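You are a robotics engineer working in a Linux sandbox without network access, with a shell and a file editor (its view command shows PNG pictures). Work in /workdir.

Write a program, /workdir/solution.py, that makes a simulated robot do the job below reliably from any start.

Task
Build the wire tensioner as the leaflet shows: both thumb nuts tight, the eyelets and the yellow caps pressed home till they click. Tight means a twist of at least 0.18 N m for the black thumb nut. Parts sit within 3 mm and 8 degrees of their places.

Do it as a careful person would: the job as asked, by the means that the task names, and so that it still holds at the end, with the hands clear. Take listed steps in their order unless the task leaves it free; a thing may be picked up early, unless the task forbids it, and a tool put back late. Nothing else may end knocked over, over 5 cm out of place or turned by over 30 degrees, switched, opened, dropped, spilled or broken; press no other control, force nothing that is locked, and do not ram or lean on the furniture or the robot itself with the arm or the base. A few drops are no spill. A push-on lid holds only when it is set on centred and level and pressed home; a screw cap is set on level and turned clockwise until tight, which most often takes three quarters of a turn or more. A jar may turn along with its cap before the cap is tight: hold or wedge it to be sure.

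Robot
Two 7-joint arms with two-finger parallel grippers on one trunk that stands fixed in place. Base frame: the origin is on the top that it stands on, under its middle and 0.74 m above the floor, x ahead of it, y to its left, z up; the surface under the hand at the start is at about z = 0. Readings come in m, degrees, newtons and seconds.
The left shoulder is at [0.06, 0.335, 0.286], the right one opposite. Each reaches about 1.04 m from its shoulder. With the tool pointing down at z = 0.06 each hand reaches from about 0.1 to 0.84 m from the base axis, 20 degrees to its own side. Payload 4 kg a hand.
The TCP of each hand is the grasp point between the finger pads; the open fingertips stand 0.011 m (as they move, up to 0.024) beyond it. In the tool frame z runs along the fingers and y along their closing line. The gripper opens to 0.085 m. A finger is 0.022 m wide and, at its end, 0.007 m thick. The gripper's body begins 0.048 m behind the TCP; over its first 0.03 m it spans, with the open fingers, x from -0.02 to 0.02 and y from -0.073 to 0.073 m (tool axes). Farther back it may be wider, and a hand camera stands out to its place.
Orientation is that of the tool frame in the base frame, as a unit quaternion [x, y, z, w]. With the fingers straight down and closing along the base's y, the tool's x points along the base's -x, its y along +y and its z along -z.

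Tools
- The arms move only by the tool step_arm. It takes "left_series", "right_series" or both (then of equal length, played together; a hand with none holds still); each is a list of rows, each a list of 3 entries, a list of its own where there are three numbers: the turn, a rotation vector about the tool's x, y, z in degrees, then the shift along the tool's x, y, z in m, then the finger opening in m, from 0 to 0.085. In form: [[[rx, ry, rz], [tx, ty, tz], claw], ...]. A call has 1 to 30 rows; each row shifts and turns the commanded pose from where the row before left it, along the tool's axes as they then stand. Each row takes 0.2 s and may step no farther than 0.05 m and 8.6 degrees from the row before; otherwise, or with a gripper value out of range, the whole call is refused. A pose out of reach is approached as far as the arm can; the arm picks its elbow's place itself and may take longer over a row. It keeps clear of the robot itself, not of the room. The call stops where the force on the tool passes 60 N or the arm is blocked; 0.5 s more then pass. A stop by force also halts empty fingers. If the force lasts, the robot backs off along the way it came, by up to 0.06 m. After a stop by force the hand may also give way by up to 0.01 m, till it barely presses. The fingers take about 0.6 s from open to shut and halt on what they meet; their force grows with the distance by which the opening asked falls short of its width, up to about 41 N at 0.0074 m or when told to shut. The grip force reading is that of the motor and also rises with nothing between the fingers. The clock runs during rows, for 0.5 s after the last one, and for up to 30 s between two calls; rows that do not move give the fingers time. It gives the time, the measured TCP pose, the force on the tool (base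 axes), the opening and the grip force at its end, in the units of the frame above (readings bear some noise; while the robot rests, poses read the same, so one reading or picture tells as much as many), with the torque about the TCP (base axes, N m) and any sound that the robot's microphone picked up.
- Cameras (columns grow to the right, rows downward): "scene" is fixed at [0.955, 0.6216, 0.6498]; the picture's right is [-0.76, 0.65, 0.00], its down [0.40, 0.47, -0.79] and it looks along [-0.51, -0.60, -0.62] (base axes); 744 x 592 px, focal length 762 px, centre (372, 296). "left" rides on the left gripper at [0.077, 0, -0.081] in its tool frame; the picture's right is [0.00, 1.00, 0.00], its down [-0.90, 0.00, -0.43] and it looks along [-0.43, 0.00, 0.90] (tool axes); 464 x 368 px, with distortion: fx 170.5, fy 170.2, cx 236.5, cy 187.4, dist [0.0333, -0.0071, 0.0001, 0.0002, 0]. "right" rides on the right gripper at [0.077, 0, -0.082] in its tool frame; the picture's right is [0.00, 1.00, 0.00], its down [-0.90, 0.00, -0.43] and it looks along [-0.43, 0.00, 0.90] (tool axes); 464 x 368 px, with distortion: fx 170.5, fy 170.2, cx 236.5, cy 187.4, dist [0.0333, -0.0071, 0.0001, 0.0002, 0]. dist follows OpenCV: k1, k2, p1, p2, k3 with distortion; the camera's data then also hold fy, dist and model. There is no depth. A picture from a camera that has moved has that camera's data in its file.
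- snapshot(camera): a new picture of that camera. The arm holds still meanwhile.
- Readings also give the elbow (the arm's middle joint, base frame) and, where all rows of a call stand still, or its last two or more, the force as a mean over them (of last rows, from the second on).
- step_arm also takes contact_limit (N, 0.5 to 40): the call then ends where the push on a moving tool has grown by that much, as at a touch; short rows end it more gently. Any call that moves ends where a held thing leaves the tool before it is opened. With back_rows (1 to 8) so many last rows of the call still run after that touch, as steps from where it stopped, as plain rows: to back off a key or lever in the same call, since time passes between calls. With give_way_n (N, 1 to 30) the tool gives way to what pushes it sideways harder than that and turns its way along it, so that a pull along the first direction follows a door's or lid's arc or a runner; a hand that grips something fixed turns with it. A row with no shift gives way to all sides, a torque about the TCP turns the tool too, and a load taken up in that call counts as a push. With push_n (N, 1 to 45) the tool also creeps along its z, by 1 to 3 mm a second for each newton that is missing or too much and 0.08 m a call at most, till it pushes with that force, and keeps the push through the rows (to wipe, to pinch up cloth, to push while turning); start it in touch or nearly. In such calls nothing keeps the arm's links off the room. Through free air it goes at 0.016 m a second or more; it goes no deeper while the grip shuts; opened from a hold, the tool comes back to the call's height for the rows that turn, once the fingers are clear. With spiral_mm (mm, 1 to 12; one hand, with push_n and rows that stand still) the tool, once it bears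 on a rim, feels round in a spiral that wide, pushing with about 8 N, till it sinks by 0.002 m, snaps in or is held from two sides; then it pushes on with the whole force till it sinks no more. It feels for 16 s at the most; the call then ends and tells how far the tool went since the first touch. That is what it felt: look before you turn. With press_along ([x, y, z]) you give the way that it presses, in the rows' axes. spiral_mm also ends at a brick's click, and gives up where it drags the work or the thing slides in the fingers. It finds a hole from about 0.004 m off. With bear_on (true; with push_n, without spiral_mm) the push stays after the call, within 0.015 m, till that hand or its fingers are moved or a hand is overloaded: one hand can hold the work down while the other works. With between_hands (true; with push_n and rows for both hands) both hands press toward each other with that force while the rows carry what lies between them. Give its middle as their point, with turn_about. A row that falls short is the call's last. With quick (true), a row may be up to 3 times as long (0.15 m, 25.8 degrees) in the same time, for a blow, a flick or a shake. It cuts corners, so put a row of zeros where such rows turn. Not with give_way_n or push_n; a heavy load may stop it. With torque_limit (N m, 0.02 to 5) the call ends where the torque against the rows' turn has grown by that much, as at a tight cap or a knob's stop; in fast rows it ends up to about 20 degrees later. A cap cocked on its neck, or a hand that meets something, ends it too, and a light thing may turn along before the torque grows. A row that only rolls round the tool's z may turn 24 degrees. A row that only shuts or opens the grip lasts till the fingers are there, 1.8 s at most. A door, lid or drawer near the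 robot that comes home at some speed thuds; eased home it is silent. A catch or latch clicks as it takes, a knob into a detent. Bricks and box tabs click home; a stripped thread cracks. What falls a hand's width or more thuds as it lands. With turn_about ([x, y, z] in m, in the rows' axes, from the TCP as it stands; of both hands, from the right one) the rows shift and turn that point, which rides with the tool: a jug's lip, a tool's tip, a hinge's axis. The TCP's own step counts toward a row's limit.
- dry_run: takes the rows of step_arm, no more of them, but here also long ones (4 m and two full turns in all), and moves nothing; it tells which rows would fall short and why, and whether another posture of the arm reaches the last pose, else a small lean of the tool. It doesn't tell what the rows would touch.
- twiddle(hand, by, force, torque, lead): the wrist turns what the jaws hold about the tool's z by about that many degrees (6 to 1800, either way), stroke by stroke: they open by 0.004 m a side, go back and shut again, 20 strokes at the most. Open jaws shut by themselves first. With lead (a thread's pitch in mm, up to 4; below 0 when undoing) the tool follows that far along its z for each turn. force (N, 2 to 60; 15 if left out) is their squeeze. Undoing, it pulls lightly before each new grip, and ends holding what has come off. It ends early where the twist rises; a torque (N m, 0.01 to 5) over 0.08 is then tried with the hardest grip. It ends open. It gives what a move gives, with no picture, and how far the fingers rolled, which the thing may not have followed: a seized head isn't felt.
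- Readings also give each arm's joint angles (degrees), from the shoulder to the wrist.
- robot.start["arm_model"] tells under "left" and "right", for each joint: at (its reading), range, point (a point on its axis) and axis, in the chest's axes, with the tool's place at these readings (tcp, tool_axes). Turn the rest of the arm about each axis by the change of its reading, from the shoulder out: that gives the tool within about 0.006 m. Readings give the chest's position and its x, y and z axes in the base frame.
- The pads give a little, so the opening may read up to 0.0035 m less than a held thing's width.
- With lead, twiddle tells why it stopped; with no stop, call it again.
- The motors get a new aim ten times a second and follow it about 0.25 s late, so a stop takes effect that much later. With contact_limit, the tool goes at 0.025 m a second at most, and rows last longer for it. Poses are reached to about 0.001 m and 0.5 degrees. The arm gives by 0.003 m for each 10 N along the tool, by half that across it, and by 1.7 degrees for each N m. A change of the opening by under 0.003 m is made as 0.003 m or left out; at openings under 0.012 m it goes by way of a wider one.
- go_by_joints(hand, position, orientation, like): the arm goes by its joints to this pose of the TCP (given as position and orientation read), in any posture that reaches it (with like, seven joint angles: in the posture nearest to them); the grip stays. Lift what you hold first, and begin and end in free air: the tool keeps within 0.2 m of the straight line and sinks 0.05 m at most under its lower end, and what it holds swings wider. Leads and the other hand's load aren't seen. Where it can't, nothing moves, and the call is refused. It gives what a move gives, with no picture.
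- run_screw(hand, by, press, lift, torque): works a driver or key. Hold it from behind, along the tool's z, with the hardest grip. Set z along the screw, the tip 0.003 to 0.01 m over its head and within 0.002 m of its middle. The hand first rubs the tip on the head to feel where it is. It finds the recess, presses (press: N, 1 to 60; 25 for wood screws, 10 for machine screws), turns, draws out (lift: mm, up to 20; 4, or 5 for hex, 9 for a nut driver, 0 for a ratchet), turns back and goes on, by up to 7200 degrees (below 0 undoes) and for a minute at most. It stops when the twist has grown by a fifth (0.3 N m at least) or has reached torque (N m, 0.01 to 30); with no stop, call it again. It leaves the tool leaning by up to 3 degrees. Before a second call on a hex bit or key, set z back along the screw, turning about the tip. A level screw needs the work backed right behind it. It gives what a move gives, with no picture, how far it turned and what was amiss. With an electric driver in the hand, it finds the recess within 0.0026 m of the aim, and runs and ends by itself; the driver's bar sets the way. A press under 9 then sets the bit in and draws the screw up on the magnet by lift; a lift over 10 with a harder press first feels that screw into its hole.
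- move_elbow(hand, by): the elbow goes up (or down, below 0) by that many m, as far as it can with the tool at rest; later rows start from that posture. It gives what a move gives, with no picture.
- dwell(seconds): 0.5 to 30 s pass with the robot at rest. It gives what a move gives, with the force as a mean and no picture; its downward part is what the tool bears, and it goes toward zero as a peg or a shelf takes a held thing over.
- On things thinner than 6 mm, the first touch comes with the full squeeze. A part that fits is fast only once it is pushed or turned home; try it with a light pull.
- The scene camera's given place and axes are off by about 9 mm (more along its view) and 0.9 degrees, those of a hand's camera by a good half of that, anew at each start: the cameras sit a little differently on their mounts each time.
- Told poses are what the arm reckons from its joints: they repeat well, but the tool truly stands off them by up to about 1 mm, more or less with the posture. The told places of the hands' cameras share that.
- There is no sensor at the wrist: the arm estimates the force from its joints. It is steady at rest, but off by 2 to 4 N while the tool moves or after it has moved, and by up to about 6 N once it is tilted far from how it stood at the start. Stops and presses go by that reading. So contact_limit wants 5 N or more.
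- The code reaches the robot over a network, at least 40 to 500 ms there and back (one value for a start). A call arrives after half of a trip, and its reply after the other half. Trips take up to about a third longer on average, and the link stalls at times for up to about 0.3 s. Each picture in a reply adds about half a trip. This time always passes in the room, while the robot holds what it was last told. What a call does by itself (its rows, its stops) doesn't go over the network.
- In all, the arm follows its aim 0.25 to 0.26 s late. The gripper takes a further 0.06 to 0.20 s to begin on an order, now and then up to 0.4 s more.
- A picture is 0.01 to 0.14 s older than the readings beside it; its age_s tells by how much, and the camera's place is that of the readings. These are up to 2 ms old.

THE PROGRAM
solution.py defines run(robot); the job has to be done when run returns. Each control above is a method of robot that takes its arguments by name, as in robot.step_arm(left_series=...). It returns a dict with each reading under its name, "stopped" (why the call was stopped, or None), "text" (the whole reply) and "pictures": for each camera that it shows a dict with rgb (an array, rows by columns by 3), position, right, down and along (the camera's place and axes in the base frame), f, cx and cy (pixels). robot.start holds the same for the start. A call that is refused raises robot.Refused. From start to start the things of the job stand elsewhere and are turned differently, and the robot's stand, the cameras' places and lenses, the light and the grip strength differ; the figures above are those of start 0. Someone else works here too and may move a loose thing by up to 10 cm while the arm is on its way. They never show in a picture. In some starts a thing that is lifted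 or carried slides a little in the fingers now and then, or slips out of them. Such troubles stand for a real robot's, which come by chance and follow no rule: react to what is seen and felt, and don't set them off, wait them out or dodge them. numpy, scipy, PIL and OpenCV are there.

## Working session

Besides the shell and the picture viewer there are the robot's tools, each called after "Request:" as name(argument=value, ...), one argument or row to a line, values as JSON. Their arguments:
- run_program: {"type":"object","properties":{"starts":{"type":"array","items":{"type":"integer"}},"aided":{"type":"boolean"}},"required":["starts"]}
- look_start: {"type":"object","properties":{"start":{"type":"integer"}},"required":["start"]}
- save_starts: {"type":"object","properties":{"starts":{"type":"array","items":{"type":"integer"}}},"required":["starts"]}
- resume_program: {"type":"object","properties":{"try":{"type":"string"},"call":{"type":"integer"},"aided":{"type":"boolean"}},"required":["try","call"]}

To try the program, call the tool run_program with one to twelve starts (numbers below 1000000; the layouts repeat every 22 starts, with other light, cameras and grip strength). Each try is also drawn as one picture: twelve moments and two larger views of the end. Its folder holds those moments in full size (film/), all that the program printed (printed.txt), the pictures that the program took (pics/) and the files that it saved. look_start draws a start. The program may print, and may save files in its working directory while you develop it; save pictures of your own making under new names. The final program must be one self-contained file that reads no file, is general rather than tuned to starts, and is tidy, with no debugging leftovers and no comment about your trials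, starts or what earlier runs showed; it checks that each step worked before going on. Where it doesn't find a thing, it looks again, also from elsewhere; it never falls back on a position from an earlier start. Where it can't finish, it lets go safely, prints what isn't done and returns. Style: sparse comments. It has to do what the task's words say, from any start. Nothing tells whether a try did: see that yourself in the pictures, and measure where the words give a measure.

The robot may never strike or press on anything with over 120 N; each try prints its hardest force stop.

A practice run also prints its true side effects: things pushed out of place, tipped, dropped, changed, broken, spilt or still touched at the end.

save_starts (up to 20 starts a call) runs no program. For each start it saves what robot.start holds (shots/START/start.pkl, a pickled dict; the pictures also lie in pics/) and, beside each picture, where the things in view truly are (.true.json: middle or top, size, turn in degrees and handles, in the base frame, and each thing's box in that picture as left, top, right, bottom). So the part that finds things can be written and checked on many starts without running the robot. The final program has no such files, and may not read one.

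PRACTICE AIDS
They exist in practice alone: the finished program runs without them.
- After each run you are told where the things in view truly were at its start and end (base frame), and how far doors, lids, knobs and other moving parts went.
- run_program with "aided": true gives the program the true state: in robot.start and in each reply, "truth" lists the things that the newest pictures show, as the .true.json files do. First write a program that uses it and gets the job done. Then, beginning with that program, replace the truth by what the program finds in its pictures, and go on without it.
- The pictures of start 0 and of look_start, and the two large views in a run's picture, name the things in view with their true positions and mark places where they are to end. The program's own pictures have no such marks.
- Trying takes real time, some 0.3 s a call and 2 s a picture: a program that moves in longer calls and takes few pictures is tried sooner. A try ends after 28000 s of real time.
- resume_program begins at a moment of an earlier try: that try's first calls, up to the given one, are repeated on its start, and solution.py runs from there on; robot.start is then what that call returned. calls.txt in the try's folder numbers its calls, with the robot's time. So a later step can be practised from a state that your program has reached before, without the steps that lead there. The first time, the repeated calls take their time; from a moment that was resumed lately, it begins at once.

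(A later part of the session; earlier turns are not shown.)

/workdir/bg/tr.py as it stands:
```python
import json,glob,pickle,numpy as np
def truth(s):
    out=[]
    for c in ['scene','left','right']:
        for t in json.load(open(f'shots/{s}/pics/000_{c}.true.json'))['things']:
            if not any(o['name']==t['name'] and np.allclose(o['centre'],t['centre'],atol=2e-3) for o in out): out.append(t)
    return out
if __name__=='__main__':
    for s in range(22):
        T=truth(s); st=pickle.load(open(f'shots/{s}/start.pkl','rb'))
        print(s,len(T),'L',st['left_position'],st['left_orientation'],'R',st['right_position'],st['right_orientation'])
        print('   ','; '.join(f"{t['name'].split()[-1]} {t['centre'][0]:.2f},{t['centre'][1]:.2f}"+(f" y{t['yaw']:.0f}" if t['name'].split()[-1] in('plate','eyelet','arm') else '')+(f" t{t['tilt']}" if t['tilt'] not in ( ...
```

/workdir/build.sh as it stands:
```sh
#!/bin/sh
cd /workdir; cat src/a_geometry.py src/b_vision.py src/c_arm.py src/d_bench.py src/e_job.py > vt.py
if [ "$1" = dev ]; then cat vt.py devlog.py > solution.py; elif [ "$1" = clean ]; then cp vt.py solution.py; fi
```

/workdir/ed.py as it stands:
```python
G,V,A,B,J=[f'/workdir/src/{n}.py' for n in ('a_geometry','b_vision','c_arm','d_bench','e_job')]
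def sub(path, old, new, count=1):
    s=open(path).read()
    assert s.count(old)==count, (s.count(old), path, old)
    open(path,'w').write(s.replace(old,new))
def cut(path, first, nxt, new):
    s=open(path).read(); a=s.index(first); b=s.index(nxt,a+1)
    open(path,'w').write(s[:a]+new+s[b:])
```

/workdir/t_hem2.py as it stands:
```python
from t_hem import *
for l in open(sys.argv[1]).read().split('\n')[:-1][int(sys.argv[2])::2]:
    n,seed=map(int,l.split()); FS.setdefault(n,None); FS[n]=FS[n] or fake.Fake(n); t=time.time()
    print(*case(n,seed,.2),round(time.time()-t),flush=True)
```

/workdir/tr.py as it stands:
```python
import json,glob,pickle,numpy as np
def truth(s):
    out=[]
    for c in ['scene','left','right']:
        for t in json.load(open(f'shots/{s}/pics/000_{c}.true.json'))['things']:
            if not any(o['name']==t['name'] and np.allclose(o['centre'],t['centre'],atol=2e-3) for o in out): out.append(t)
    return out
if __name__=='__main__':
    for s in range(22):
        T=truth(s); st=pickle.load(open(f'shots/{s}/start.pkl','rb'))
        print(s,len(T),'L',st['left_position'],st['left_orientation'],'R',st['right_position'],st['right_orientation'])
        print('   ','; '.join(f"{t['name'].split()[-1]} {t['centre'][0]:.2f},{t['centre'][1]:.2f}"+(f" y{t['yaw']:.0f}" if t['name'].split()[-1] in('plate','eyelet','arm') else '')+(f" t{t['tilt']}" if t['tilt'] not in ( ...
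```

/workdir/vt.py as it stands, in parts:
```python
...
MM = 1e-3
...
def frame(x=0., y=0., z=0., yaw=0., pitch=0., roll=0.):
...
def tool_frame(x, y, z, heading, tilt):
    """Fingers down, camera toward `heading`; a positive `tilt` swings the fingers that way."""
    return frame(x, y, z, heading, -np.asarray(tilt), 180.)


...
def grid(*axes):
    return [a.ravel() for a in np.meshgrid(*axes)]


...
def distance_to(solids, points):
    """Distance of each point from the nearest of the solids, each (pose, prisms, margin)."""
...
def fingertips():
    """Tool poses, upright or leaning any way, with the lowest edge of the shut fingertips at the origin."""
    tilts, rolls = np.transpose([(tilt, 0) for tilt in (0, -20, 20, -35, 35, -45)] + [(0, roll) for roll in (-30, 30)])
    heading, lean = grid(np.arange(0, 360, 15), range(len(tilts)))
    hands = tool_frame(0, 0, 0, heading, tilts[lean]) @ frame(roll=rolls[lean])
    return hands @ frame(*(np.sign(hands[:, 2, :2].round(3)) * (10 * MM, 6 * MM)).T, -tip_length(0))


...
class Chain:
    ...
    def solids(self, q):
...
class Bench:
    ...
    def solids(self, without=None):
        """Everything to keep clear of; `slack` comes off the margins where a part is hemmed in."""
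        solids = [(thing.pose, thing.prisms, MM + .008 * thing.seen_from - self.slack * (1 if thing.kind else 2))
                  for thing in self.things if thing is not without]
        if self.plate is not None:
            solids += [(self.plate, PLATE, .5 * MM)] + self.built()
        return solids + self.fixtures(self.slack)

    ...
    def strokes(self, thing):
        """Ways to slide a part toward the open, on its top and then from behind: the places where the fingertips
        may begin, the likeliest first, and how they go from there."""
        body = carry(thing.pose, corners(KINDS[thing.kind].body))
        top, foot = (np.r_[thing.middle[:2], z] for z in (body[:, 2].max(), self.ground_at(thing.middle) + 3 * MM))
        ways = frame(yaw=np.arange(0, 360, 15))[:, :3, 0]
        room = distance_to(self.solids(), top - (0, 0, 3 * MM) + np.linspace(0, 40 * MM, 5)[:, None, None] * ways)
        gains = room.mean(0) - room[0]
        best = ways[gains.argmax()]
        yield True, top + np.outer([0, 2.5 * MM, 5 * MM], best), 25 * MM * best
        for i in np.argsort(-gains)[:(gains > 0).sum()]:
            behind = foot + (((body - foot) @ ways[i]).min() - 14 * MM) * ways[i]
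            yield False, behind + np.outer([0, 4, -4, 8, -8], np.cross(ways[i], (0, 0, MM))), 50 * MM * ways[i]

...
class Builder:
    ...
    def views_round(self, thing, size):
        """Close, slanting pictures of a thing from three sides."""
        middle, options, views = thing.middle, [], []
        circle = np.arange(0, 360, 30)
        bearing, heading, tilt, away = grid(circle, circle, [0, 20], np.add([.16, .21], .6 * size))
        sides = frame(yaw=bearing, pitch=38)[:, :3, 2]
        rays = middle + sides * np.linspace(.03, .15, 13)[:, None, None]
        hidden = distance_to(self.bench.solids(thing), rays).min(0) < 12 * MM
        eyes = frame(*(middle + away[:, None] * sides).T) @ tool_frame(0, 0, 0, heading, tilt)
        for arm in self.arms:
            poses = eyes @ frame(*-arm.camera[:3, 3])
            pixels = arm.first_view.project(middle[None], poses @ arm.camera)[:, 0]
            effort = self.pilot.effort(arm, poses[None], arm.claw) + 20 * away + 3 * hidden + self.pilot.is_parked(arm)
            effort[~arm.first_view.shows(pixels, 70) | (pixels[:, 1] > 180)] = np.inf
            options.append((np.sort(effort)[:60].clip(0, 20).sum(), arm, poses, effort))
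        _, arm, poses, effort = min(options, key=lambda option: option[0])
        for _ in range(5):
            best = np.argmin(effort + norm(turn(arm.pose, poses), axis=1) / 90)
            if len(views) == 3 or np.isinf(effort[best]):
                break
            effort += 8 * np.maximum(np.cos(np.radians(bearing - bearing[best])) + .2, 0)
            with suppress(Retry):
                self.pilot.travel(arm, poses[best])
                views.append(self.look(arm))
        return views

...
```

```bash
cd /workdir; cat > e13.py <<'E'
from ed import *
sub(G, '''    tilts, rolls = np.transpose([(tilt, 0) for tilt in (0, -20, 20, -35, 35, -45)] + [(0, roll) for roll in (-30, 30)])
    heading, lean = grid(np.arange(0, 360, 15), range(len(tilts)))
    hands = tool_frame(0, 0, 0, heading, tilts[lean]) @ frame(roll=rolls[lean])
''', '''    heading, tilt, roll = grid(np.arange(0, 360, 15), (0, -20, 20, -35, 35, -45), (0, -30, 30, -50, 50))
    hands = tool_frame(0, 0, 0, heading, tilt) @ frame(roll=roll)
''')
sub(J, '''        hidden = distance_to(self.bench.solids(thing), rays).min(0) < 12 * MM
''', '''        hidden = np.clip(6 - distance_to(self.bench.solids(thing), rays).min(0) / (2 * MM), 0, 14)
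''')
sub(J, '''+ 20 * away + 3 * hidden + ''', '''+ 20 * away + hidden + ''')
E
python e13.py; ./build.sh; time python t_196.py | grep drag; grep -n "def lie_of" -A62 src/b_vision.py; cat vt.py devlog.py x9.py > solution.py
```

```text
drag right True [52. 58. 42.] 135.0 [ 0.   -0.77] [18. 18.] 0.0
drag right False [25. 78. 23.] 135.0 [ 0.   -0.77] [ 43. -25.] 0.0
drag right False [76. 38. 23.] 120.0 [ 0.   -0.77] [-35.  35.] 0.0
drag right False [34. 78. 23.] 105.0 [ 0.   -0.77] [ 35. -35.] 0.0
drag right False [74. 50. 25.] 135.0 [ 0.34 -0.72] [-43.  25.] 0.0
drag right True [52. 58. 42.] 135.0 [ 0.   -0.77] [18. 18.] 0.006
drag right False [25. 78. 23.] 135.0 [ 0.   -0.77] [ 43. -25.] 0.006
drag right False [76. 38. 23.] 120.0 [ 0.   -0.77] [-35.  35.] 0.006
drag right False [34. 78. 23.] 105.0 [ 0.   -0.77] [ 35. -35.] 0.006
drag right False [74. 50. 25.] -45.0 [-0.34  0.72] [-43.  25.] 0.006
drag right True [59. 51. 48.] 120.0 [-0.34 -0.47] [18. 18.] 0.0
drag right False [29. 72. 25.] -30.0 [-0.34  0.72] [ 48. -13.] 0.0
drag right False [80. 25. 25.] 105.0 [-0.34 -0.72] [-13.  48.] 0.0
drag right False [33. 77. 28.] 0.0 [-0.57  0.41] [ 43. -25.] 0.0
drag right False [76. 30. 28.] 30.0 [-0.57  0.  ] [-25.  43.] 0.0
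drag right False [34. 78. 28.] 45.0 [-0.57  0.  ] [ 35. -35.] 0.0
drag right False [81. 36. 28.] 30.0 [-0.57  0.  ] [-35.  35.] 0.0
drag right True [59. 51. 48.] 120.0 [-0.34 -0.47] [18. 18.] 0.006
drag right False [29. 72. 25.] -30.0 [-0.34  0.72] [ 48. -13.] 0.006
drag right False [80. 25. 25.] 105.0 [-0.34 -0.72] [-13.  48.] 0.006
drag right False [34. 73. 25.] -60.0 [-0.34  0.72] [ 43. -25.] 0.006
drag right False [76. 30. 28.] 30.0 [-0.57  0.  ] [-25.  43.] 0.006
drag right False [34. 78. 28.] 45.0 [-0.57  0.  ] [ 35. -35.] 0.006
drag right False [81. 36. 28.] 30.0 [-0.57  0.  ] [-35.  35.] 0.006
394:def lie_of(views, name, place, clearance):
395-    """How a part lies near a place, any way up: of many poses tried and refined, the one that best matches its contour
396-    and marks, with a liking for level ones. Also gives the share of the contour that was found."""
397-    kind, random = KINDS[name], np.random.default_rng(0)
398-    whole = corners(kind.prisms)
399-    centre = (whole.min(0) + whole.max(0)) / 2
400-    x, z, faces = np.transpose(kind.marks)
401-    whole, body, marks = whole - centre, corners(kind.body) - centre, np.c_[x, 0 * x, z] * MM - centre
402-    maps, directions = [cues(view, name) for view in views], ring(0, 0, 1, 0, LIGHT, 48)[:, 3:5]
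403-    # The unknowns of a pose: its shift in mm, and a slight one of each picture.
404-    moves = np.vstack([(view.project(place + MM * np.eye(3)) - view.project(place[None])).T for view in views])
405-    moves = np.c_[moves, np.eye(len(moves))]
406-    terms, stiffness = block_diag(*[directions] * len(views)) @ moves, np.diag([.1] * 3 + [10] * len(moves))
407-    poses = frame(*(place + random.normal(0, (4 + kind.length / 10) * MM, (4000, 3))).T)
408-    poses[:, :3, :3] = Rotation.random(len(poses), random).as_matrix()
409-    poses = raised(poses, -clearance(carry(poses, whole)).min(1) / 2)
410-    for spread in (12, 8, 5, 3, 2, 1, 0):
411-        outlines = [contours(view, carry(poses, body), directions[::2]) for view in views]
412-        state, scale = np.zeros((len(poses), len(stiffness), 1)), 1 + spread / 5
413-        for _ in range(4):
414-            shifts = (moves @ state).reshape(len(poses), -1, 1, 2).swapaxes(0, 1)
415-            errors = np.hstack([sample(away, outline + shift)
416-                                for (away, _), outline, shift in zip(maps, outlines, shifts)])
417-            weights = 1 / (1 + (errors / scale / np.where(errors > 0, 2, .8)) ** 2)
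418-            pull = terms.T * weights[:, None]
419-            state -= np.linalg.solve(pull @ terms + stiffness, pull @ errors[..., None] + stiffness @ state)
420-        costs = ((errors ** 2 * weights).sum(1) + 10 * (state[:, 3:] ** 2).sum((1, 2))) / len(terms) / scale ** 2
421-        for view, (_, marked), shift in zip(views, maps, shifts):
422-            facing = (poses[:, :3, 2] @ (view.eye - place) / norm(view.eye - place))[:, None] * faces
423-            pixels = view.project(carry(poses, marks)) + shift
424-            seen = np.where(faces, np.clip(3 * facing - .9, 0, 1), .5) * sample(marked, pixels)
425-            costs -= .35 * seen.sum(1) / len(views) / np.sqrt(len(marks))
426-        poses[:, :3, 3] += state[:, :3, 0] * MM
427-        up = abs(poses[:, 2, :3])
428-        level = np.maximum(up[:, 2], norm(up[:, :2], axis=1) if kind.is_round else up[:, :2].max(1))
429-        costs += .15 * np.minimum(np.arccos(level.clip(0, 1)) / .26, 1) / scale
430-        costs += .1 * np.maximum(-clearance(carry(poses, whole)).min(1) / MM - 2, 0)
431-        order = np.argsort(costs)[:40]
432-        best, support = poses[order[0]], (abs(errors[order[0]]) < 1).mean()
433-        jitter = random.normal(0, spread, (3, 480)) * (np.arange(480) % 12 > 0)
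434-        poses = poses[order].repeat(12, 0) @ frame(0, 0, 0, *jitter)
435-    return best @ frame(roll=180 * (kind.reversible and best[2, 2] < 0)) @ frame(*-centre), support
real	0m30.443s
user	0m51.802s
sys	0m1.071s
```

Request:
resume_program(
  try="043_start196",
  call=157,
  aided=true,
)

```text
start 196: the program ran to its end; ended at 663 s after 296 calls; force stops 0; side effects: none; picture: runs/046_start196/film.png
truly, at the start (base frame, m): tensioner plate middle [0.45, -0.055, 0.029], turned 0.0 degrees; steel pressure disc middle [0.228, -0.14, 0.004], turned 66.0 degrees; white wiper pad middle [0.443, -0.234, 0.005], turned -29.0 degrees; white wiper pad middle [0.41, 0.099, 0.005], turned -2.0 degrees; steel pressure disc middle [0.332, 0.17, 0.004], turned 14.0 degrees; tension wheel middle [0.206, 0.021, 0.008], turned 131.0 degrees; orange dancer arm middle [0.67, -0.067, 0.016], turned -80.0 degrees; pink guide pulley middle [0.799, -0.22, 0.006], turned -7.0 degrees; pink guide pulley middle [0.831, -0.045, 0.006], turned 43.0 degrees; black thumb nut middle [0.334, 0.06, 0.008], turned 151.0 degrees; black thumb nut middle [0.399, 0.165, 0.008], turned 102.0 degrees; yellow retaining cap middle [0.605, 0.15, 0.007], turned 46.0 degrees; yellow retaining cap middle [0.684, 0.146, 0.007], turned 18.0 degrees; yellow retaining cap middle [0.485, 0.154, 0.007], turned 34.0 degrees; red wire eyelet middle [0.641, -0.209, 0.007], turned 153.0 degrees; red wire eyelet middle [0.732, -0.008, 0.007], turned 173.0 degrees
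truly, at the end (base frame, m): tensioner plate middle [0.45, -0.055, 0.029], turned 0.0 degrees; steel pressure disc middle [0.228, -0.14, 0.004], turned 66.0 degrees; white wiper pad middle [0.443, -0.234, 0.005], turned -29.0 degrees; white wiper pad middle [0.41, 0.099, 0.005], turned -2.0 degrees; steel pressure disc middle [0.332, 0.17, 0.004], turned 14.0 degrees; tension wheel middle [0.206, 0.021, 0.008], turned 131.0 degrees; orange dancer arm middle [0.67, -0.067, 0.016], turned -80.0 degrees; pink guide pulley middle [0.799, -0.22, 0.006], turned -7.0 degrees; pink guide pulley middle [0.831, -0.045, 0.006], turned 43.0 degrees; black thumb nut middle [0.334, 0.06, 0.008], turned 151.0 degrees; black thumb nut middle [0.399, 0.165, 0.008], turned 102.0 degrees; yellow retaining cap middle [0.605, 0.15, 0.007], turned 46.0 degrees; yellow retaining cap middle [0.684, 0.146, 0.007], turned 18.0 degrees; yellow retaining cap middle [0.485, 0.154, 0.007], turned 34.0 degrees; red wire eyelet middle [0.582, -0.005, 0.023], turned 0.0 degrees; red wire eyelet middle [0.318, -0.09, 0.023], turned 0.0 degrees
[356] found no eyelet that can be taken and fitted
[409] found no eyelet that can be taken and fitted
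[458] found no eyelet that can be taken and fitted
[472] found no eyelet that can be taken and fitted
[514] found no eyelet that can be taken and fitted
[574] found no eyelet that can be taken and fitted
[657] True
```

```bash
cd /workdir; cut -c1-220 runs/046_start196/log.txt | sed -n '37,200p' | grep -v "flew\|move_elbow"
```

```text
[63 356s] STEP eyelet in the OUT slot real 138
[72 372s]   located 4 (449.4,-55.6,0.0 y-0.1) [ 0.6 -1.2  8.4] [-0.27 -0.15  0.02]
[84 409s]   examined eyelet -> eyelet (39.2,52.5,9.8 y-60.6) askew tilt 87 doubt 0 [('e eyelet', [0.033, 0.048, 0.011], 90)]
[84 409s] !! found no eyelet that can be taken and fitted
[84 409s] STEP eyelet in the OUT slot real 185
[95 430s]   located 4 (451.2,-55.3,0.0 y-0.0) [-1.2 -3.3  2. ] [ 0.08 -0.01 -0.1 ]
[101 443s]   examined eyelet -> eyelet (39.2,52.0,9.7 y-63.6) askew tilt 86 doubt 0 [('e eyelet', [0.033, 0.048, 0.011], 90)]
[101 443s]   stroke right top (46,64,43 h135 t0) r-50 [13. 22.] slack 0.0
[104 453s]     feel touch [ 0.1 -0.4  6.1] F 0.0
[105 454s]     feel touch [ 0.1 -0.4  6.1] F 0.4
[107 458s] !! found no eyelet that can be taken and fitted
[107 458s] STEP eyelet in the OUT slot real 233
[114 472s]   examined eyelet -> eyelet (44.1,60.0,0.0 y-53.4)  tilt 0 doubt 0 [('e eyelet', [0.044, 0.06, 0.007], 90)]
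[114 472s] !! found no eyelet that can be taken and fitted
[114 472s] STEP eyelet in the OUT slot real 249
[125 492s]   located 4 (451.3,-54.9,0.0 y-0.0) [-1.7 -3.6  1.9] [ 0.06  0.04 -0.1 ]
[125 492s]   search for eyelet 0
[135 514s]   examined eyelet -> eyelet (44.3,60.9,0.0 y-51.7)  tilt 0 doubt 0 [('e eyelet', [0.044, 0.06, 0.007], 90)]
[135 514s] !! found no eyelet that can be taken and fitted
[135 514s] STEP eyelet in the OUT slot real 286
[146 532s]   located 4 (451.4,-54.9,0.0 y-0.0) [-1.6 -3.6  1.9] [ 0.09  0.06 -0.1 ]
[146 532s]   search for eyelet 0
[156 555s]   examined eyelet -> eyelet (44.0,60.2,0.0 y-53.5)  tilt 0 doubt 0 [('e eyelet', [0.044, 0.06, 0.007], 90)]
[156 555s]   stroke right top (45,61,38 h60 t-20) r0 [13. 22.] slack 0.0
[156 555s]   stroke right behind (71,42,25 h135 t-20) r-46 [-13.  48.] slack 0.0
[159 568s]     feel free [-0.1 -0.5 -0.9] F -1.6
[160 569s]     feel free [-0.1 -0.5 -0.8] F -1.4
[161 573s]     feel free [-0.  -0.4 -0.5] F -1.2
[162 574s] !! found no eyelet that can be taken and fitted
[162 574s] STEP eyelet in the OUT slot real 333
[169 585s]   examined eyelet -> eyelet (21.1,88.2,0.0 y-35.9)  tilt 0 doubt 0 [('e eyelet', [0.02, 0.087, 0.007], 90)]
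[169 585s]   pick right eyelet (21.1,88.2,0.0 y-35.9) (23,90,26 h54 t-15) aside e6.7 s1.00 w0.76
[174 596s]     feel free [-0.1 -0.  -0.2] F -1.0
[176 600s]   took (20.8,88.0,0.0 y-35.4) s0.85 op 40.0 in hand [-0.1  0.  -0.2]
[180 607s]     feel free [0.4 0.4 1.2] F 0.7
[180 607s]     let go, part at (475.5,-174.5,0.2 y0.2)
[184 610s]   aside (475,-162,105 h90 t-15)
[184 610s]   pick left eyelet (475.8,-175.0,0.0 y-0.9) (458,-175,24 h-1 t55) direct e5.2 s0.93 w0.88
[189 626s]     feel free [-0.2 -0.1 -0.6] F 0.7
[192 629s]   took (475.2,-175.7,0.0 y-1.2) s0.72 op 22.0 in hand [ 0.6  0.  -0.1]
[196 641s]     plate (449.1,-55.3,0.0 y-0.1) [([0.45, -0.055], 0.0)] uncovered 0 lever 
[201 649s]     search True 0.1,5.2:0.1/7 0.8,-0.2:2.2/2
[201 649s]     threaded True [ 0.8 -0.3  6.7] rest 4.0 entry 9.0
[207 654s]     step_arm {} (564.3,-5.1,40.4 y-180.0) F [-2.6, -1.7, 16.5] op 0.022 q  ['heard: snap']
[208 655s]     press 26 True 8.6/10 8.5/13 6.2/12 5.6/14 5.5/18 1.7/16 1.8/5
[208 655s]     let go, part at (588.5,-5.2,23.1 y-8.1)
[210 657s] !! True
```

```bash
cd /workdir; rm -rf src_046; cp -r src src_046; cat x6.py; cat x3.py; cat fk.sh; (python t_hem2.py hard.txt 0 > h0.txt 2>&1 &) ; python t_hem2.py hard.txt 1 > h1.txt 2>&1; sleep 30; cat h0.txt h1.txt
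```

```text
# ---- experiment: drag one part of each kind
def run(robot):
    b = Builder(robot)
    persist(b.get_bearings, 3)
    for name in ('eyelet', 'cap', 'disc', 'pad', 'wheel', 'nut', 'lever', 'pulley'):
        parts = b.bench.of_kind(name)
        if not parts: continue
        t = parts[0]
        def near(p): return [(x['name'][-14:], x['centre'], x['tilt']) for x in _state['truth'] or () if norm(p - x['centre']) < .05]
        try:
            b.drag(t)
            new = b.bench.things[-1]
            arm = min(b.arms, key=lambda a: gap(a.pose, new.pose))
            b.look(arm)
            print('dragged', name, P(t.pose), '->', P(new.pose), near(new.middle))
        except Retry as e:
            print('failed', name, e)
    b.finish()

# ---- experiment: let parts fall on the way
_rng = None; _drops = Counter()
_play = Arm.play
def _dropping(arm, poses, **options):
    global _rng
    _rng = _rng or np.random.default_rng(int(abs(arm.chain.zero).sum() * 1e4))
    where = [s.name for s in traceback.extract_stack()[-12:]]
    if arm.load and 'fly' in where and 'look_down' in where and len(poses) > 3:
        kind = arm.load.kind
        if _drops[kind] < (2 if kind == 'cap' else 1) and _rng.random() < {'cap': .5, 'lever': .6, 'wheel': .6, 'disc': .2, 'pad': .3}.get(kind, .4):
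            _drops[kind] += 1
            k = int(_rng.integers(2, min(len(poses), 29)))
            rows = arm.rows(poses[:k + 1])
            for row in rows[max(k - 2, 0):]: row[2] = min(arm.load.opening + .02, .085)
            arm.call('step_arm', **{arm.side + '_series': rows})
            print('* dropped the', kind, TP(arm.pose))
            return _play(arm, [arm.pose] * 3)
    return _play(arm, poses, **options)
Arm.play = _dropping
#!/bin/bash
# usage: fk.sh starts...
cd /workdir; a=(); b=(); i=0; for n in "$@"; do if ((i++%2)); then b+=($n); else a+=($n); fi; done
python fake.py "${a[@]}" > f0.txt 2>&1 & python fake.py "${b[@]}" > f1.txt 2>&1; wait
cat f0.txt f1.txt | grep -v "^==\|is built" | cut -c1-150 | sed "s,the \(.*\) slipped out of the fingers,SLIP \1,; s,needs another grip,regrip," | uniq -c | awk '{$1=($1>1?"x"$1:"")}1' | awk '{printf "%s;", $0; if ($1=="RESULT") print ""}'
0 15 cap posts True drag [548, 64, 12] 2
1 8 disc base True NONE [41, 282, 0] 44
2 8 pulley base False drag [119, -359, 0] 1
5 4 eyelet thing False drag [186, -56, 0] 4
6 36 cap posts True drag [287, -129, 12] 4
9 12 eyelet plate False drag [155, -2, 0] 4
9 38 lever posts True drag [213, 58, 12] 8
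11 35 nut free True drag [948, -349, 0] 3
12 17 nut posts True drag [321, 55, 12] 4
15 3 eyelet plate False drag [175, -57, 0] 4
15 5 cap free True drag [241, 92, 0] 4
15 36 lever jig False drag [105, 195, 12] 3
16 21 nut base False shove [79, -277, 0] 15
18 4 cap free True drag [41, -80, 0] 2
18 13 cap posts False drag [277, -37, 12] 1
19 20 eyelet base False drag [128, 322, 0] 1
21 1 eyelet plate False drag [290, -113, 0] 2
0 33 cap free True drag [172, 315, 0] 2
1 17 cap plate True drag [296, -53, 0] 3
3 13 cap plate True drag [321, -165, 0] 6
5 37 nut free True drag [386, -49, 0] 5
7 1 cap base True shove [90, -279, 0] 22
9 24 lever posts False drag [258, 42, 12] 3
11 22 cap thing True drag [393, 141, 0] 3
12 5 eyelet jig False drag [98, -16, 12] 1
12 39 cap free True drag [104, -114, 0] 5
15 4 nut mast False NONE [63, -4, 12] 51
15 30 disc wall False drag [599, 430, 0] 1
16 3 pulley mast True shove [69, 10, 0] 11
17 29 cap posts True drag [593, -162, 12] 1
18 8 cap free True drag [242, -89, 12] 1
19 19 cap plate True drag [705, 5, 0] 2
20 34 cap plate True drag [608, 14, 0] 1
21 16 lever free True drag [303, -46, 12] 5
```

```bash
cd /workdir; cat vt.py devlog.py x6.py > solution.py; (TROUBLE=1 ./fk.sh 1 4 9 14 > fa.txt 2>&1; TROUBLE=.001 DROP=.05 ./fk.sh 2 5 > fb.txt 2>&1) > /dev/null 2>&1 &
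sleep 1; echo started
```

```text
started
```

Request:
run_program(
  starts=[3,17],
  aided=true,
)

```text
start 3: the program ran to its end; ended at 219 s after 120 calls; force stops 0; side effects: none; picture: runs/047_start3/film.png
truly, at the start (base frame, m): tensioner plate middle [0.295, 0.0, 0.029], turned -90.0 degrees; steel pressure disc middle [0.319, 0.24, 0.004], turned -68.0 degrees; white wiper pad middle [0.404, 0.215, 0.005], turned -62.0 degrees; white wiper pad middle [0.491, -0.019, 0.005], turned -174.0 degrees; steel pressure disc middle [0.256, 0.255, 0.004], turned 64.0 degrees; tension wheel middle [0.463, 0.14, 0.008], turned -2.0 degrees; orange dancer arm middle [0.18, -0.301, 0.016], turned 99.0 degrees; pink guide pulley middle [0.419, -0.011, 0.006], turned -104.0 degrees; pink guide pulley middle [0.345, -0.321, 0.006], turned -124.0 degrees; black thumb nut middle [0.139, -0.004, 0.008], turned -46.0 degrees; black thumb nut middle [0.157, 0.1, 0.008], turned 95.0 degrees; yellow retaining cap middle [0.368, -0.246, 0.007], turned -169.0 degrees; yellow retaining cap middle [0.396, -0.128, 0.007], turned -68.0 degrees; yellow retaining cap middle [0.269, -0.301, 0.007], turned -122.0 degrees; red wire eyelet middle [0.42, 0.062, 0.007], turned 99.0 degrees; red wire eyelet middle [0.519, -0.241, 0.007], turned 160.0 degrees
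truly, at the end (base frame, m): tensioner plate middle [0.295, 0.0, 0.029], turned -90.0 degrees; steel pressure disc middle [0.35, 0.273, 0.004], turned -60.0 degrees; white wiper pad middle [0.404, 0.215, 0.005], turned -62.0 degrees; white wiper pad middle [0.514, 0.021, 0.005], turned -162.0 degrees; steel pressure disc middle [0.256, 0.255, 0.004], turned 64.0 degrees; tension wheel middle [0.505, 0.152, 0.008], turned 0.0 degrees; orange dancer arm middle [0.185, -0.296, 0.016], turned 104.0 degrees; pink guide pulley middle [0.464, 0.002, 0.006], turned -98.0 degrees; pink guide pulley middle [0.345, -0.321, 0.006], turned -124.0 degrees; black thumb nut middle [0.139, -0.004, 0.008], turned -46.0 degrees; black thumb nut middle [0.116, 0.123, 0.008], turned 104.0 degrees; yellow retaining cap middle [0.368, -0.246, 0.007], turned -169.0 degrees; yellow retaining cap middle [0.398, -0.088, 0.007], turned -68.0 degrees; yellow retaining cap middle [0.269, -0.301, 0.007], turned -122.0 degrees; red wire eyelet middle [0.42, 0.062, 0.007], turned 99.0 degrees; red wire eyelet middle [0.473, -0.248, 0.007], turned 145.0 degrees
[68] dragged eyelet (520.4,-242.4,0.0 y158.2) -> (472.9,-247.9,0.0 y144.4) [('ed wire eyelet', [0.473, -0.248, 0.007], 90)]
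[88] dragged cap (397.7,-128.7,0.0 y0.0) -> (398.4,-88.7,0.0 y-0.0) [(' retaining cap', [0.398, -0.088, 0.007], 0)]
[104] dragged disc (318.5,239.3,0.0 y-0.0) -> (349.6,272.8,0.0 y-0.0) [(' pressure disc', [0.35, 0.273, 0.004], 0)]
[129] dragged pad (491.5,-19.8,0.0 y0.0) -> (516.5,23.5,0.0 y0.0) [('hite wiper pad', [0.514, 0.021, 0.005], 0)]
[153] dragged wheel (461.3,141.1,0.0 y-0.0) -> (504.8,151.9,0.0 y-0.0) [('tension wheel', [0.505, 0.152, 0.008], 0)]
[167] dragged nut (157.0,99.9,0.0 y-0.0) -> (115.9,123.5,0.0 y-0.0) [('lack thumb nut', [0.116, 0.123, 0.008], 0)]
[195] dragged lever (174.6,-286.4,0.0 y101.4) -> (186.5,-296.5,0.0 y104.0) [('nge dancer arm', [0.185, -0.296, 0.016], 0)]
[214] dragged pulley (418.8,-10.4,0.0 y0.0) -> (465.5,1.7,0.0 y-0.0) [('k guide pulley', [0.464, 0.002, 0.006], 0)]

start 17: the program ran to its end; ended at 245 s after 119 calls; force stops 0; side effects: none; picture: runs/047_start17/film.png
truly, at the start (base frame, m): tensioner plate middle [0.536, -0.167, 0.029], turned -143.0 degrees; steel pressure disc middle [0.546, 0.023, 0.004], turned 108.0 degrees; white wiper pad middle [0.404, 0.071, 0.005], turned 28.0 degrees; white wiper pad middle [0.295, -0.236, 0.005], turned -167.0 degrees; steel pressure disc middle [0.343, 0.112, 0.004], turned 96.0 degrees; tension wheel middle [0.283, -0.11, 0.008], turned 4.0 degrees; orange dancer arm middle [0.758, -0.226, 0.016], turned 60.0 degrees; pink guide pulley middle [0.522, 0.151, 0.006], turned 154.0 degrees; pink guide pulley middle [0.837, -0.169, 0.006], turned 171.0 degrees; black thumb nut middle [0.45, 0.166, 0.008], turned 101.0 degrees; black thumb nut middle [0.341, 0.056, 0.008], turned 68.0 degrees; yellow retaining cap middle [0.764, 0.203, 0.007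], turned -177.0 degrees; yellow retaining cap middle [0.456, 0.063, 0.007], turned 73.0 degrees; yellow retaining cap middle [0.753, -0.123, 0.007], turned 79.0 degrees; red wire eyelet middle [0.622, 0.032, 0.007], turned -14.0 degrees; red wire eyelet middle [0.931, 0.083, 0.007], turned -90.0 degrees
truly, at the end (base frame, m): tensioner plate middle [0.536, -0.167, 0.029], turned -143.0 degrees; steel pressure disc middle [0.501, 0.01, 0.004], turned 120.0 degrees; white wiper pad middle [0.402, 0.026, 0.005], turned 18.0 degrees; white wiper pad middle [0.295, -0.236, 0.005], turned -167.0 degrees; steel pressure disc middle [0.343, 0.112, 0.004], turned 96.0 degrees; tension wheel middle [0.272, -0.064, 0.008], turned 0.0 degrees; orange dancer arm middle [0.737, -0.263, 0.016], turned 61.0 degrees; pink guide pulley middle [0.522, 0.151, 0.006], turned 154.0 degrees; pink guide pulley middle [0.878, -0.184, 0.006], turned 165.0 degrees; black thumb nut middle [0.417, 0.132, 0.008], turned 91.0 degrees; black thumb nut middle [0.341, 0.056, 0.008], turned 68.0 degrees; yellow retaining cap middle [0.803, 0.192, 0.007], turned -177.0 degrees; yellow retaining cap middle [0.456, 0.063, 0.007], turned 73.0 degrees; yellow retaining cap middle [0.753, -0.123, 0.007], turned 79.0 degrees; red wire eyelet middle [0.622, 0.032, 0.007], turned -14.0 degrees; red wire eyelet middle [0.987, 0.03, 0.007], turned -81.0 degrees
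[88] dragged eyelet (933.4,87.5,0.0 y-96.5) -> (968.7,52.1,0.0 y-96.5) [('ed wire eyelet', [0.987, 0.03, 0.007], 90)]
[105] dragged cap (761.2,200.8,0.0 y-0.0) -> (801.0,190.8,0.0 y0.0) [(' retaining cap', [0.803, 0.192, 0.007], 0)]
[133] dragged disc (546.3,22.3,0.0 y-0.0) -> (498.0,9.4,0.0 y-0.0) [(' pressure disc', [0.501, 0.01, 0.004], 0)]
[152] dragged pad (402.7,72.1,0.0 y-0.0) -> (402.7,22.1,0.0 y-0.0) [('hite wiper pad', [0.402, 0.026, 0.005], 0)]
[179] dragged wheel (284.8,-109.5,0.0 y-0.0) -> (271.9,-61.2,0.0 y-0.0) [('tension wheel', [0.272, -0.064, 0.008], 0)]
[198] dragged nut (450.3,165.8,0.0 y-0.0) -> (416.8,131.7,0.0 y0.0) [('lack thumb nut', [0.417, 0.132, 0.008], 0)]
[221] dragged lever (759.0,-226.4,0.0 y60.3) -> (734.0,-269.7,0.0 y60.3) [('nge dancer arm', [0.737, -0.263, 0.016], 0)]
[237] dragged pulley (837.1,-169.5,0.0 y-0.0) -> (878.0,-183.8,0.0 y-0.0) [('k guide pulley', [0.878, -0.184, 0.006], 0)]
```

```bash
cd /workdir; while pgrep -f fake.py >/dev/null; do sleep 5; done; sleep 3; while pgrep -f fake.py >/dev/null; do sleep 5; done; cat fa.txt fb.txt
```

```text
 SLIP eyelet; * lies 90; SLIP eyelet; * slid eyelet; the eyelet regrip; * moved cap; * moved pulley; * slid pulley; RESULT 1 ok t 1237 calls 576 pics 120 cpu 57 [];
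 * go_by_joints; SLIP eyelet; * moved pad; the eyelet in the OUT slot has not stayed on; SLIP eyelet; * lies 90; SLIP eyelet;x2 * moved cap; RESULT 9 ok t 1181 calls 560 pics 116 cpu 49 [];
 * slid lever; RESULT 4 ok t 961 calls 426 pics 79 cpu 33 [];
 * moved lever; the lever regrip; * slid cap; RESULT 14 ok t 982 calls 433 pics 78 cpu 34 [];
 * lies 90; SLIP eyelet; * on the plate; SLIP eyelet; * go_by_joints; * lies 90; SLIP nut; SLIP lever; SLIP pulley; RESULT 2 ok t 1131 calls 543 pics 114 cpu 78 [];
 * go_by_joints; * lies 90; SLIP eyelet; * lies 90; SLIP eyelet; * on the plate; SLIP disc; * on the plate; * lies 90; SLIP pad;x2 the pad is not where it was; that is a disc;x4 the fingers missed the pad; * on the plate; * lies 90; SLIP nut; * lies 90; SLIP lever; the lever regrip; * on the plate; SLIP pulley; * lies 90;x2 SLIP cap; RESULT 5 ok t 1575 calls 807 pics 192 cpu 108 [(504, 'left', 'plate', -3), (444, 'right', 'plate', -3)];
```

```bash
cd /workdir; cat > e14.py <<'E'
from ed import *
sub(B, '''        room = distance_to(self.solids(), top - (0, 0, 3 * MM) + np.linspace(0, 40 * MM, 5)[:, None, None] * ways)
''', '''        lanes = top - (0, 0, 3 * MM) + np.linspace(0, 40 * MM, 5)[:, None, None] * ways
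        room = distance_to(self.solids(), lanes) - 2 * np.maximum(norm(lanes, axis=2) - .8, 0)
''')
sub(B, '''"""Ways to slide a part toward the open, on its top and then from behind: the places where the fingertips
        may begin, the likeliest first, and how they go from there."""''', '''"""Ways to slide a part toward the open and within reach, on its top and then from behind: the places where
        the fingertips may begin, the likeliest first, and how they go from there."""''')
E
python e14.py; ./build.sh; awk 'length>120' vt.py; cat vt.py devlog.py x3.py > solution.py; python -c "import solution"
```

```text
(no output)
```

Request:
run_program(
  starts=[2,7,13,20],
  aided=true,
)

```text
start 2: the program ran to its end; ended at 1659 s after 1124 calls; force stops 0; side effects: none; picture: runs/048_start2/film.png
truly, at the start (base frame, m): tensioner plate middle [0.55, -0.055, 0.029], turned 0.0 degrees; steel pressure disc middle [0.362, -0.029, 0.004], turned 167.0 degrees; white wiper pad middle [0.333, -0.107, 0.005], turned -15.0 degrees; white wiper pad middle [0.478, -0.179, 0.005], turned -100.0 degrees; steel pressure disc middle [0.475, -0.291, 0.004], turned -44.0 degrees; tension wheel middle [0.49, 0.145, 0.008], turned -153.0 degrees; orange dancer arm middle [0.735, 0.139, 0.016], turned 96.0 degrees; pink guide pulley middle [0.632, 0.173, 0.006], turned -111.0 degrees; pink guide pulley middle [0.831, 0.04, 0.006], turned -118.0 degrees; black thumb nut middle [0.314, 0.029, 0.008], turned 7.0 degrees; black thumb nut middle [0.259, 0.019, 0.008], turned 64.0 degrees; yellow retaining cap middle [0.601, -0.199, 0.007], turned 5.0 degrees; yellow retaining cap middle [0.534, 0.074, 0.007], turned 60.0 degrees; yellow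 retaining cap middle [0.756, -0.213, 0.007], turned 156.0 degrees; red wire eyelet middle [0.69, -0.19, 0.007], turned -171.0 degrees; red wire eyelet middle [0.786, -0.07, 0.007], turned -25.0 degrees
truly, at the end (base frame, m): tensioner plate middle [0.549, -0.054, 0.029], turned 0.0 degrees; steel pressure disc middle [0.473, -0.089, 0.018], turned 154.0 degrees; white wiper pad middle [0.475, -0.089, 0.037], turned -1.0 degrees; white wiper pad middle [0.474, -0.089, 0.027], turned -80.0 degrees; steel pressure disc middle [0.474, -0.089, 0.046], turned 6.0 degrees; tension wheel middle [0.538, -0.024, 0.022], turned 135.0 degrees; orange dancer arm middle [0.633, -0.044, 0.028], turned -58.0 degrees; pink guide pulley middle [0.579, -0.097, 0.02], turned 56.0 degrees; pink guide pulley middle [0.656, -0.081, 0.029], turned -144.0 degrees; black thumb nut middle [0.474, -0.089, 0.058], turned -74.0 degrees; black thumb nut middle [0.537, -0.024, 0.039], turned 33.0 degrees; yellow retaining cap middle [0.656, -0.081, 0.042], turned -90.0 degrees; yellow retaining cap middle [0.579, -0.096, 0.033], turned 173.0 degrees; yellow retaining cap middle [0.611, -0.009, 0.029], turned -138.0 degrees; red wire eyelet middle [0.681, -0.005, 0.024], turned 179.0 degrees; red wire eyelet middle [0.417, -0.089, 0.023], turned 180.0 degrees
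[58] the fingers missed the eyelet
[77] the fingers missed the eyelet
[104] the eyelet slipped out of the fingers
[131] * dropped the eyelet (453,25,105 h68 t37)
[133] the eyelet slipped out of the fingers
[211] the eyelet slipped out of the fingers
[308] the eyelet needs another grip
[434] * dropped the pad (442,-97,137 h-49 t-0)
[436] the pad slipped out of the fingers
[511] * dropped the wheel (536,12,120 h29 t-0)
[513] the wheel slipped out of the fingers
[560] the wheel slipped out of the fingers
[601] * dropped the nut (451,-64,147 h34 t-0)
[603] the nut slipped out of the fingers
[1130] * dropped the lever (655,2,117 h-22 t0)
[1131] the lever slipped out of the fingers
[1196] no clear way for the left arm
[1266] * dropped the pulley (610,-24,117 h-37 t-0)
[1268] the pulley slipped out of the fingers
[1431] * dropped the cap (618,-87,117 h24 t0)
[1433] the cap slipped out of the fingers
[1457] * dropped the cap (663,-61,160 h25 t0)
[1459] the cap slipped out of the fingers
[1659] the tensioner is built

start 7: the program ran to its end; ended at 1481 s after 933 calls; force stops 0; side effects: none; picture: runs/048_start7/film.png
truly, at the start (base frame, m): tensioner plate middle [0.445, 0.216, 0.029], turned -45.0 degrees; steel pressure disc middle [0.565, -0.029, 0.004], turned 16.0 degrees; white wiper pad middle [0.721, 0.115, 0.005], turned 51.0 degrees; white wiper pad middle [0.725, -0.02, 0.005], turned 63.0 degrees; steel pressure disc middle [0.799, 0.205, 0.004], turned 28.0 degrees; tension wheel middle [0.266, -0.155, 0.008], turned 72.0 degrees; orange dancer arm middle [0.161, 0.032, 0.016], turned -65.0 degrees; pink guide pulley middle [0.428, -0.003, 0.006], turned 134.0 degrees; pink guide pulley middle [0.17, -0.077, 0.006],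 turned -30.0 degrees; black thumb nut middle [0.651, 0.045, 0.008], turned 32.0 degrees; black thumb nut middle [0.556, -0.118, 0.008], turned 116.0 degrees; yellow retaining cap middle [0.091, 0.005, 0.007], turned 21.0 degrees; yellow retaining cap middle [0.22, -0.009, 0.007], turned -145.0 degrees; yellow retaining cap middle [0.404, -0.133, 0.007], turned 50.0 degrees; red wire eyelet middle [0.494, -0.117, 0.007], turned -4.0 degrees; red wire eyelet middle [0.505, -0.061, 0.007], turned 17.0 degrees
truly, at the end (base frame, m): tensioner plate middle [0.435, 0.213, 0.029], turned -42.0 degrees; steel pressure disc middle [0.356, 0.238, 0.018], turned 47.0 degrees; white wiper pad middle [0.357, 0.237, 0.037], turned 141.0 degrees; white wiper pad middle [0.357, 0.238, 0.027], turned -135.0 degrees; steel pressure disc middle [0.357, 0.238, 0.046], turned -66.0 degrees; tension wheel middle [0.447, 0.243, 0.022], turned 120.0 degrees; orange dancer arm middle [0.505, 0.163, 0.028], turned -99.0 degrees; pink guide pulley middle [0.429, 0.162, 0.02], turned 2.0 degrees; pink guide pulley middle [0.497, 0.12, 0.029], turned -39.0 degrees; black thumb nut middle [0.447, 0.243, 0.039], turned -46.0 degrees; black thumb nut middle [0.356, 0.238, 0.058], turned 25.0 degrees; yellow retaining cap middle [0.497, 0.12, 0.042], turned -17.0 degrees; yellow retaining cap middle [0.511, 0.204, 0.029], turned -142.0 degrees; yellow retaining cap middle [0.429, 0.162, 0.033], turned 70.0 degrees; red wire eyelet middle [0.567, 0.161, 0.023], turned -42.0 degrees; red wire eyelet middle [0.314, 0.276, 0.023], turned 137.0 degrees
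[79] * dropped the eyelet (440,180,109 h-15 t6)
[80] the eyelet slipped out of the fingers
[102] the eyelet needs another grip
[112] the eyelet needs another grip
[180] the right arm was held up: stopped in row 5 (right hand): the held thing left the tool; the commanded pose is now the measured one
[204] the eyelet needs another grip
[399] * dropped the pad (438,103,125 h48 t-1)
[402] the pad slipped out of the fingers
[489] * dropped the disc (430,162,161 h51 t-0)
[491] the disc slipped out of the fingers
[830] * dropped the nut (560,154,116 h46 t0)
[832] the nut slipped out of the fingers
[1220] * dropped the pulley (435,130,116 h47 t-0)
[1221] the pulley slipped out of the fingers
[1336] * dropped the cap (436,132,128 h-33 t-0)
[1338] the cap slipped out of the fingers
[1481] the tensioner is built

start 13: the program ran to its end; ended at 1900 s after 1331 calls; force stops 0; side effects: none; picture: runs/048_start13/film.png
truly, at the start (base frame, m): tensioner plate middle [0.295, -0.05, 0.029], turned -90.0 degrees; steel pressure disc middle [0.448, -0.014, 0.004], turned 139.0 degrees; white wiper pad middle [0.297, 0.226, 0.005], turned -11.0 degrees; white wiper pad middle [0.49, 0.202, 0.005], turned 94.0 degrees; steel pressure disc middle [0.304, 0.305, 0.004], turned 35.0 degrees; tension wheel middle [0.383, 0.295, 0.008], turned -105.0 degrees; orange dancer arm middle [0.186, -0.418, 0.016], turned 89.0 degrees; pink guide pulley middle [0.339, -0.318, 0.006], turned -44.0 degrees; pink guide pulley middle [0.044, -0.148, 0.006], turned -153.0 degrees; black thumb nut middle [0.091, 0.126, 0.008], turned -58.0 degrees; black thumb nut middle [0.42, 0.11, 0.008], turned 59.0 degrees; yellow retaining cap middle [0.522, -0.229, 0.007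], turned -173.0 degrees; yellow retaining cap middle [0.151, -0.259, 0.007], turned 155.0 degrees; red wire eyelet middle [0.5, -0.298, 0.007], turned -151.0 degrees; red wire eyelet middle [0.15, 0.061, 0.007], turned -32.0 degrees; leaflet middle [0.673, -0.039, 0.133], turned -93.0 degrees
truly, at the end (base frame, m): tensioner plate middle [0.295, -0.05, 0.029], turned -90.0 degrees; steel pressure disc middle [0.261, 0.025, 0.046], turned 153.0 degrees; white wiper pad middle [0.26, 0.025, 0.037], turned -29.0 degrees; white wiper pad middle [0.26, 0.025, 0.027], turned 131.0 degrees; steel pressure disc middle [0.26, 0.025, 0.018], turned 35.0 degrees; tension wheel middle [0.325, -0.038, 0.022], turned -90.0 degrees; orange dancer arm middle [0.306, -0.135, 0.028], turned -146.0 degrees; pink guide pulley middle [0.253, -0.08, 0.02], turned -45.0 degrees; pink guide pulley middle [0.27, -0.159, 0.029], turned 167.0 degrees; black thumb nut middle [0.26, 0.025, 0.058], turned -141.0 degrees; black thumb nut middle [0.325, -0.038, 0.039], turned -118.0 degrees; yellow retaining cap middle [0.34, -0.112, 0.029], turned -113.0 degrees; yellow retaining cap middle [0.253, -0.08, 0.033], turned -135.0 degrees; yellow retaining cap middle [0.27, -0.159, 0.042], turned 90.0 degrees; red wire eyelet middle [0.346, -0.182, 0.023], turned 90.0 degrees; red wire eyelet middle [0.261, 0.082, 0.023], turned -90.0 degrees
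[84] * dropped the eyelet (396,72,108 h15 t13)
[85] the eyelet slipped out of the fingers
[200] the eyelet slipped out of the fingers
[298] the disc slipped out of the fingers
[323] * dropped the disc (281,97,144 h63 t0)
[324] the disc slipped out of the fingers
[378] * dropped the pad (271,64,194 h59 t0)
[380] the pad slipped out of the fingers
[476] * dropped the wheel (382,88,127 h49 t0)
[478] the wheel slipped out of the fingers
[1110] * dropped the lever (402,-52,106 h-16 t-0)
[1112] the lever slipped out of the fingers
[1133] the fingers missed the lever
[1273] * dropped the cap (255,-80,130 h-60 t-0)
[1275] the cap slipped out of the fingers
[1287] the cap over the plate pulley has not stayed on
[1308] the cap needs another grip
[1348] * dropped the cap (253,-80,187 h-60 t0)
[1350] the cap slipped out of the fingers
[1362] the cap over the plate pulley has not stayed on
[1387] the cap slipped out of the fingers
[1900] the tensioner is built

start 20: the program ran to its end; ended at 1335 s after 770 calls; force stops 0; side effects: none; picture: runs/048_start20/film.png
truly, at the start (base frame, m): tensioner plate middle [0.45, -0.055, 0.029], turned 0.0 degrees; steel pressure disc middle [0.228, -0.14, 0.004], turned 66.0 degrees; white wiper pad middle [0.443, -0.234, 0.005], turned -29.0 degrees; white wiper pad middle [0.41, 0.099, 0.005], turned -2.0 degrees; steel pressure disc middle [0.332, 0.17, 0.004], turned 14.0 degrees; tension wheel middle [0.206, 0.021, 0.008], turned 131.0 degrees; orange dancer arm middle [0.67, -0.067, 0.016], turned -80.0 degrees; pink guide pulley middle [0.799, -0.22, 0.006], turned -7.0 degrees; pink guide pulley middle [0.831, -0.045, 0.006], turned 43.0 degrees; black thumb nut middle [0.334, 0.06, 0.008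], turned 151.0 degrees; black thumb nut middle [0.399, 0.165, 0.008], turned 102.0 degrees; yellow retaining cap middle [0.605, 0.15, 0.007], turned 46.0 degrees; yellow retaining cap middle [0.684, 0.146, 0.007], turned 18.0 degrees; yellow retaining cap middle [0.485, 0.154, 0.007], turned 34.0 degrees; red wire eyelet middle [0.641, -0.209, 0.007], turned 153.0 degrees; red wire eyelet middle [0.732, -0.008, 0.007], turned 173.0 degrees
truly, at the end (base frame, m): tensioner plate middle [0.449, -0.054, 0.029], turned 1.0 degrees; steel pressure disc middle [0.374, -0.089, 0.018], turned 81.0 degrees; white wiper pad middle [0.375, -0.09, 0.027], turned -26.0 degrees; white wiper pad middle [0.375, -0.09, 0.037], turned -34.0 degrees; steel pressure disc middle [0.375, -0.09, 0.046], turned -76.0 degrees; tension wheel middle [0.437, -0.024, 0.022], turned 140.0 degrees; orange dancer arm middle [0.533, -0.043, 0.028], turned -56.0 degrees; pink guide pulley middle [0.479, -0.096, 0.02], turned 112.0 degrees; pink guide pulley middle [0.557, -0.079, 0.029], turned -59.0 degrees; black thumb nut middle [0.437, -0.024, 0.039], turned 25.0 degrees; black thumb nut middle [0.374, -0.09, 0.058], turned 84.0 degrees; yellow retaining cap middle [0.557, -0.079, 0.042], turned 22.0 degrees; yellow retaining cap middle [0.511, -0.009, 0.029], turned -12.0 degrees; yellow retaining cap middle [0.479, -0.096, 0.033], turned 35.0 degrees; red wire eyelet middle [0.317, -0.09, 0.023], turned 0.0 degrees; red wire eyelet middle [0.581, -0.003, 0.023], turned -180.0 degrees
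[313] the fingers missed the disc
[370] * dropped the wheel (440,-25,125 h45 t0)
[372] the wheel slipped out of the fingers
[391] the tension wheel has not stayed on
[725] * dropped the nut (400,13,152 h51 t-0)
[727] the nut slipped out of the fingers
[1187] * dropped the pulley (461,42,105 h24 t0)
[1189] the pulley slipped out of the fingers
[1335] the tensioner is built
```

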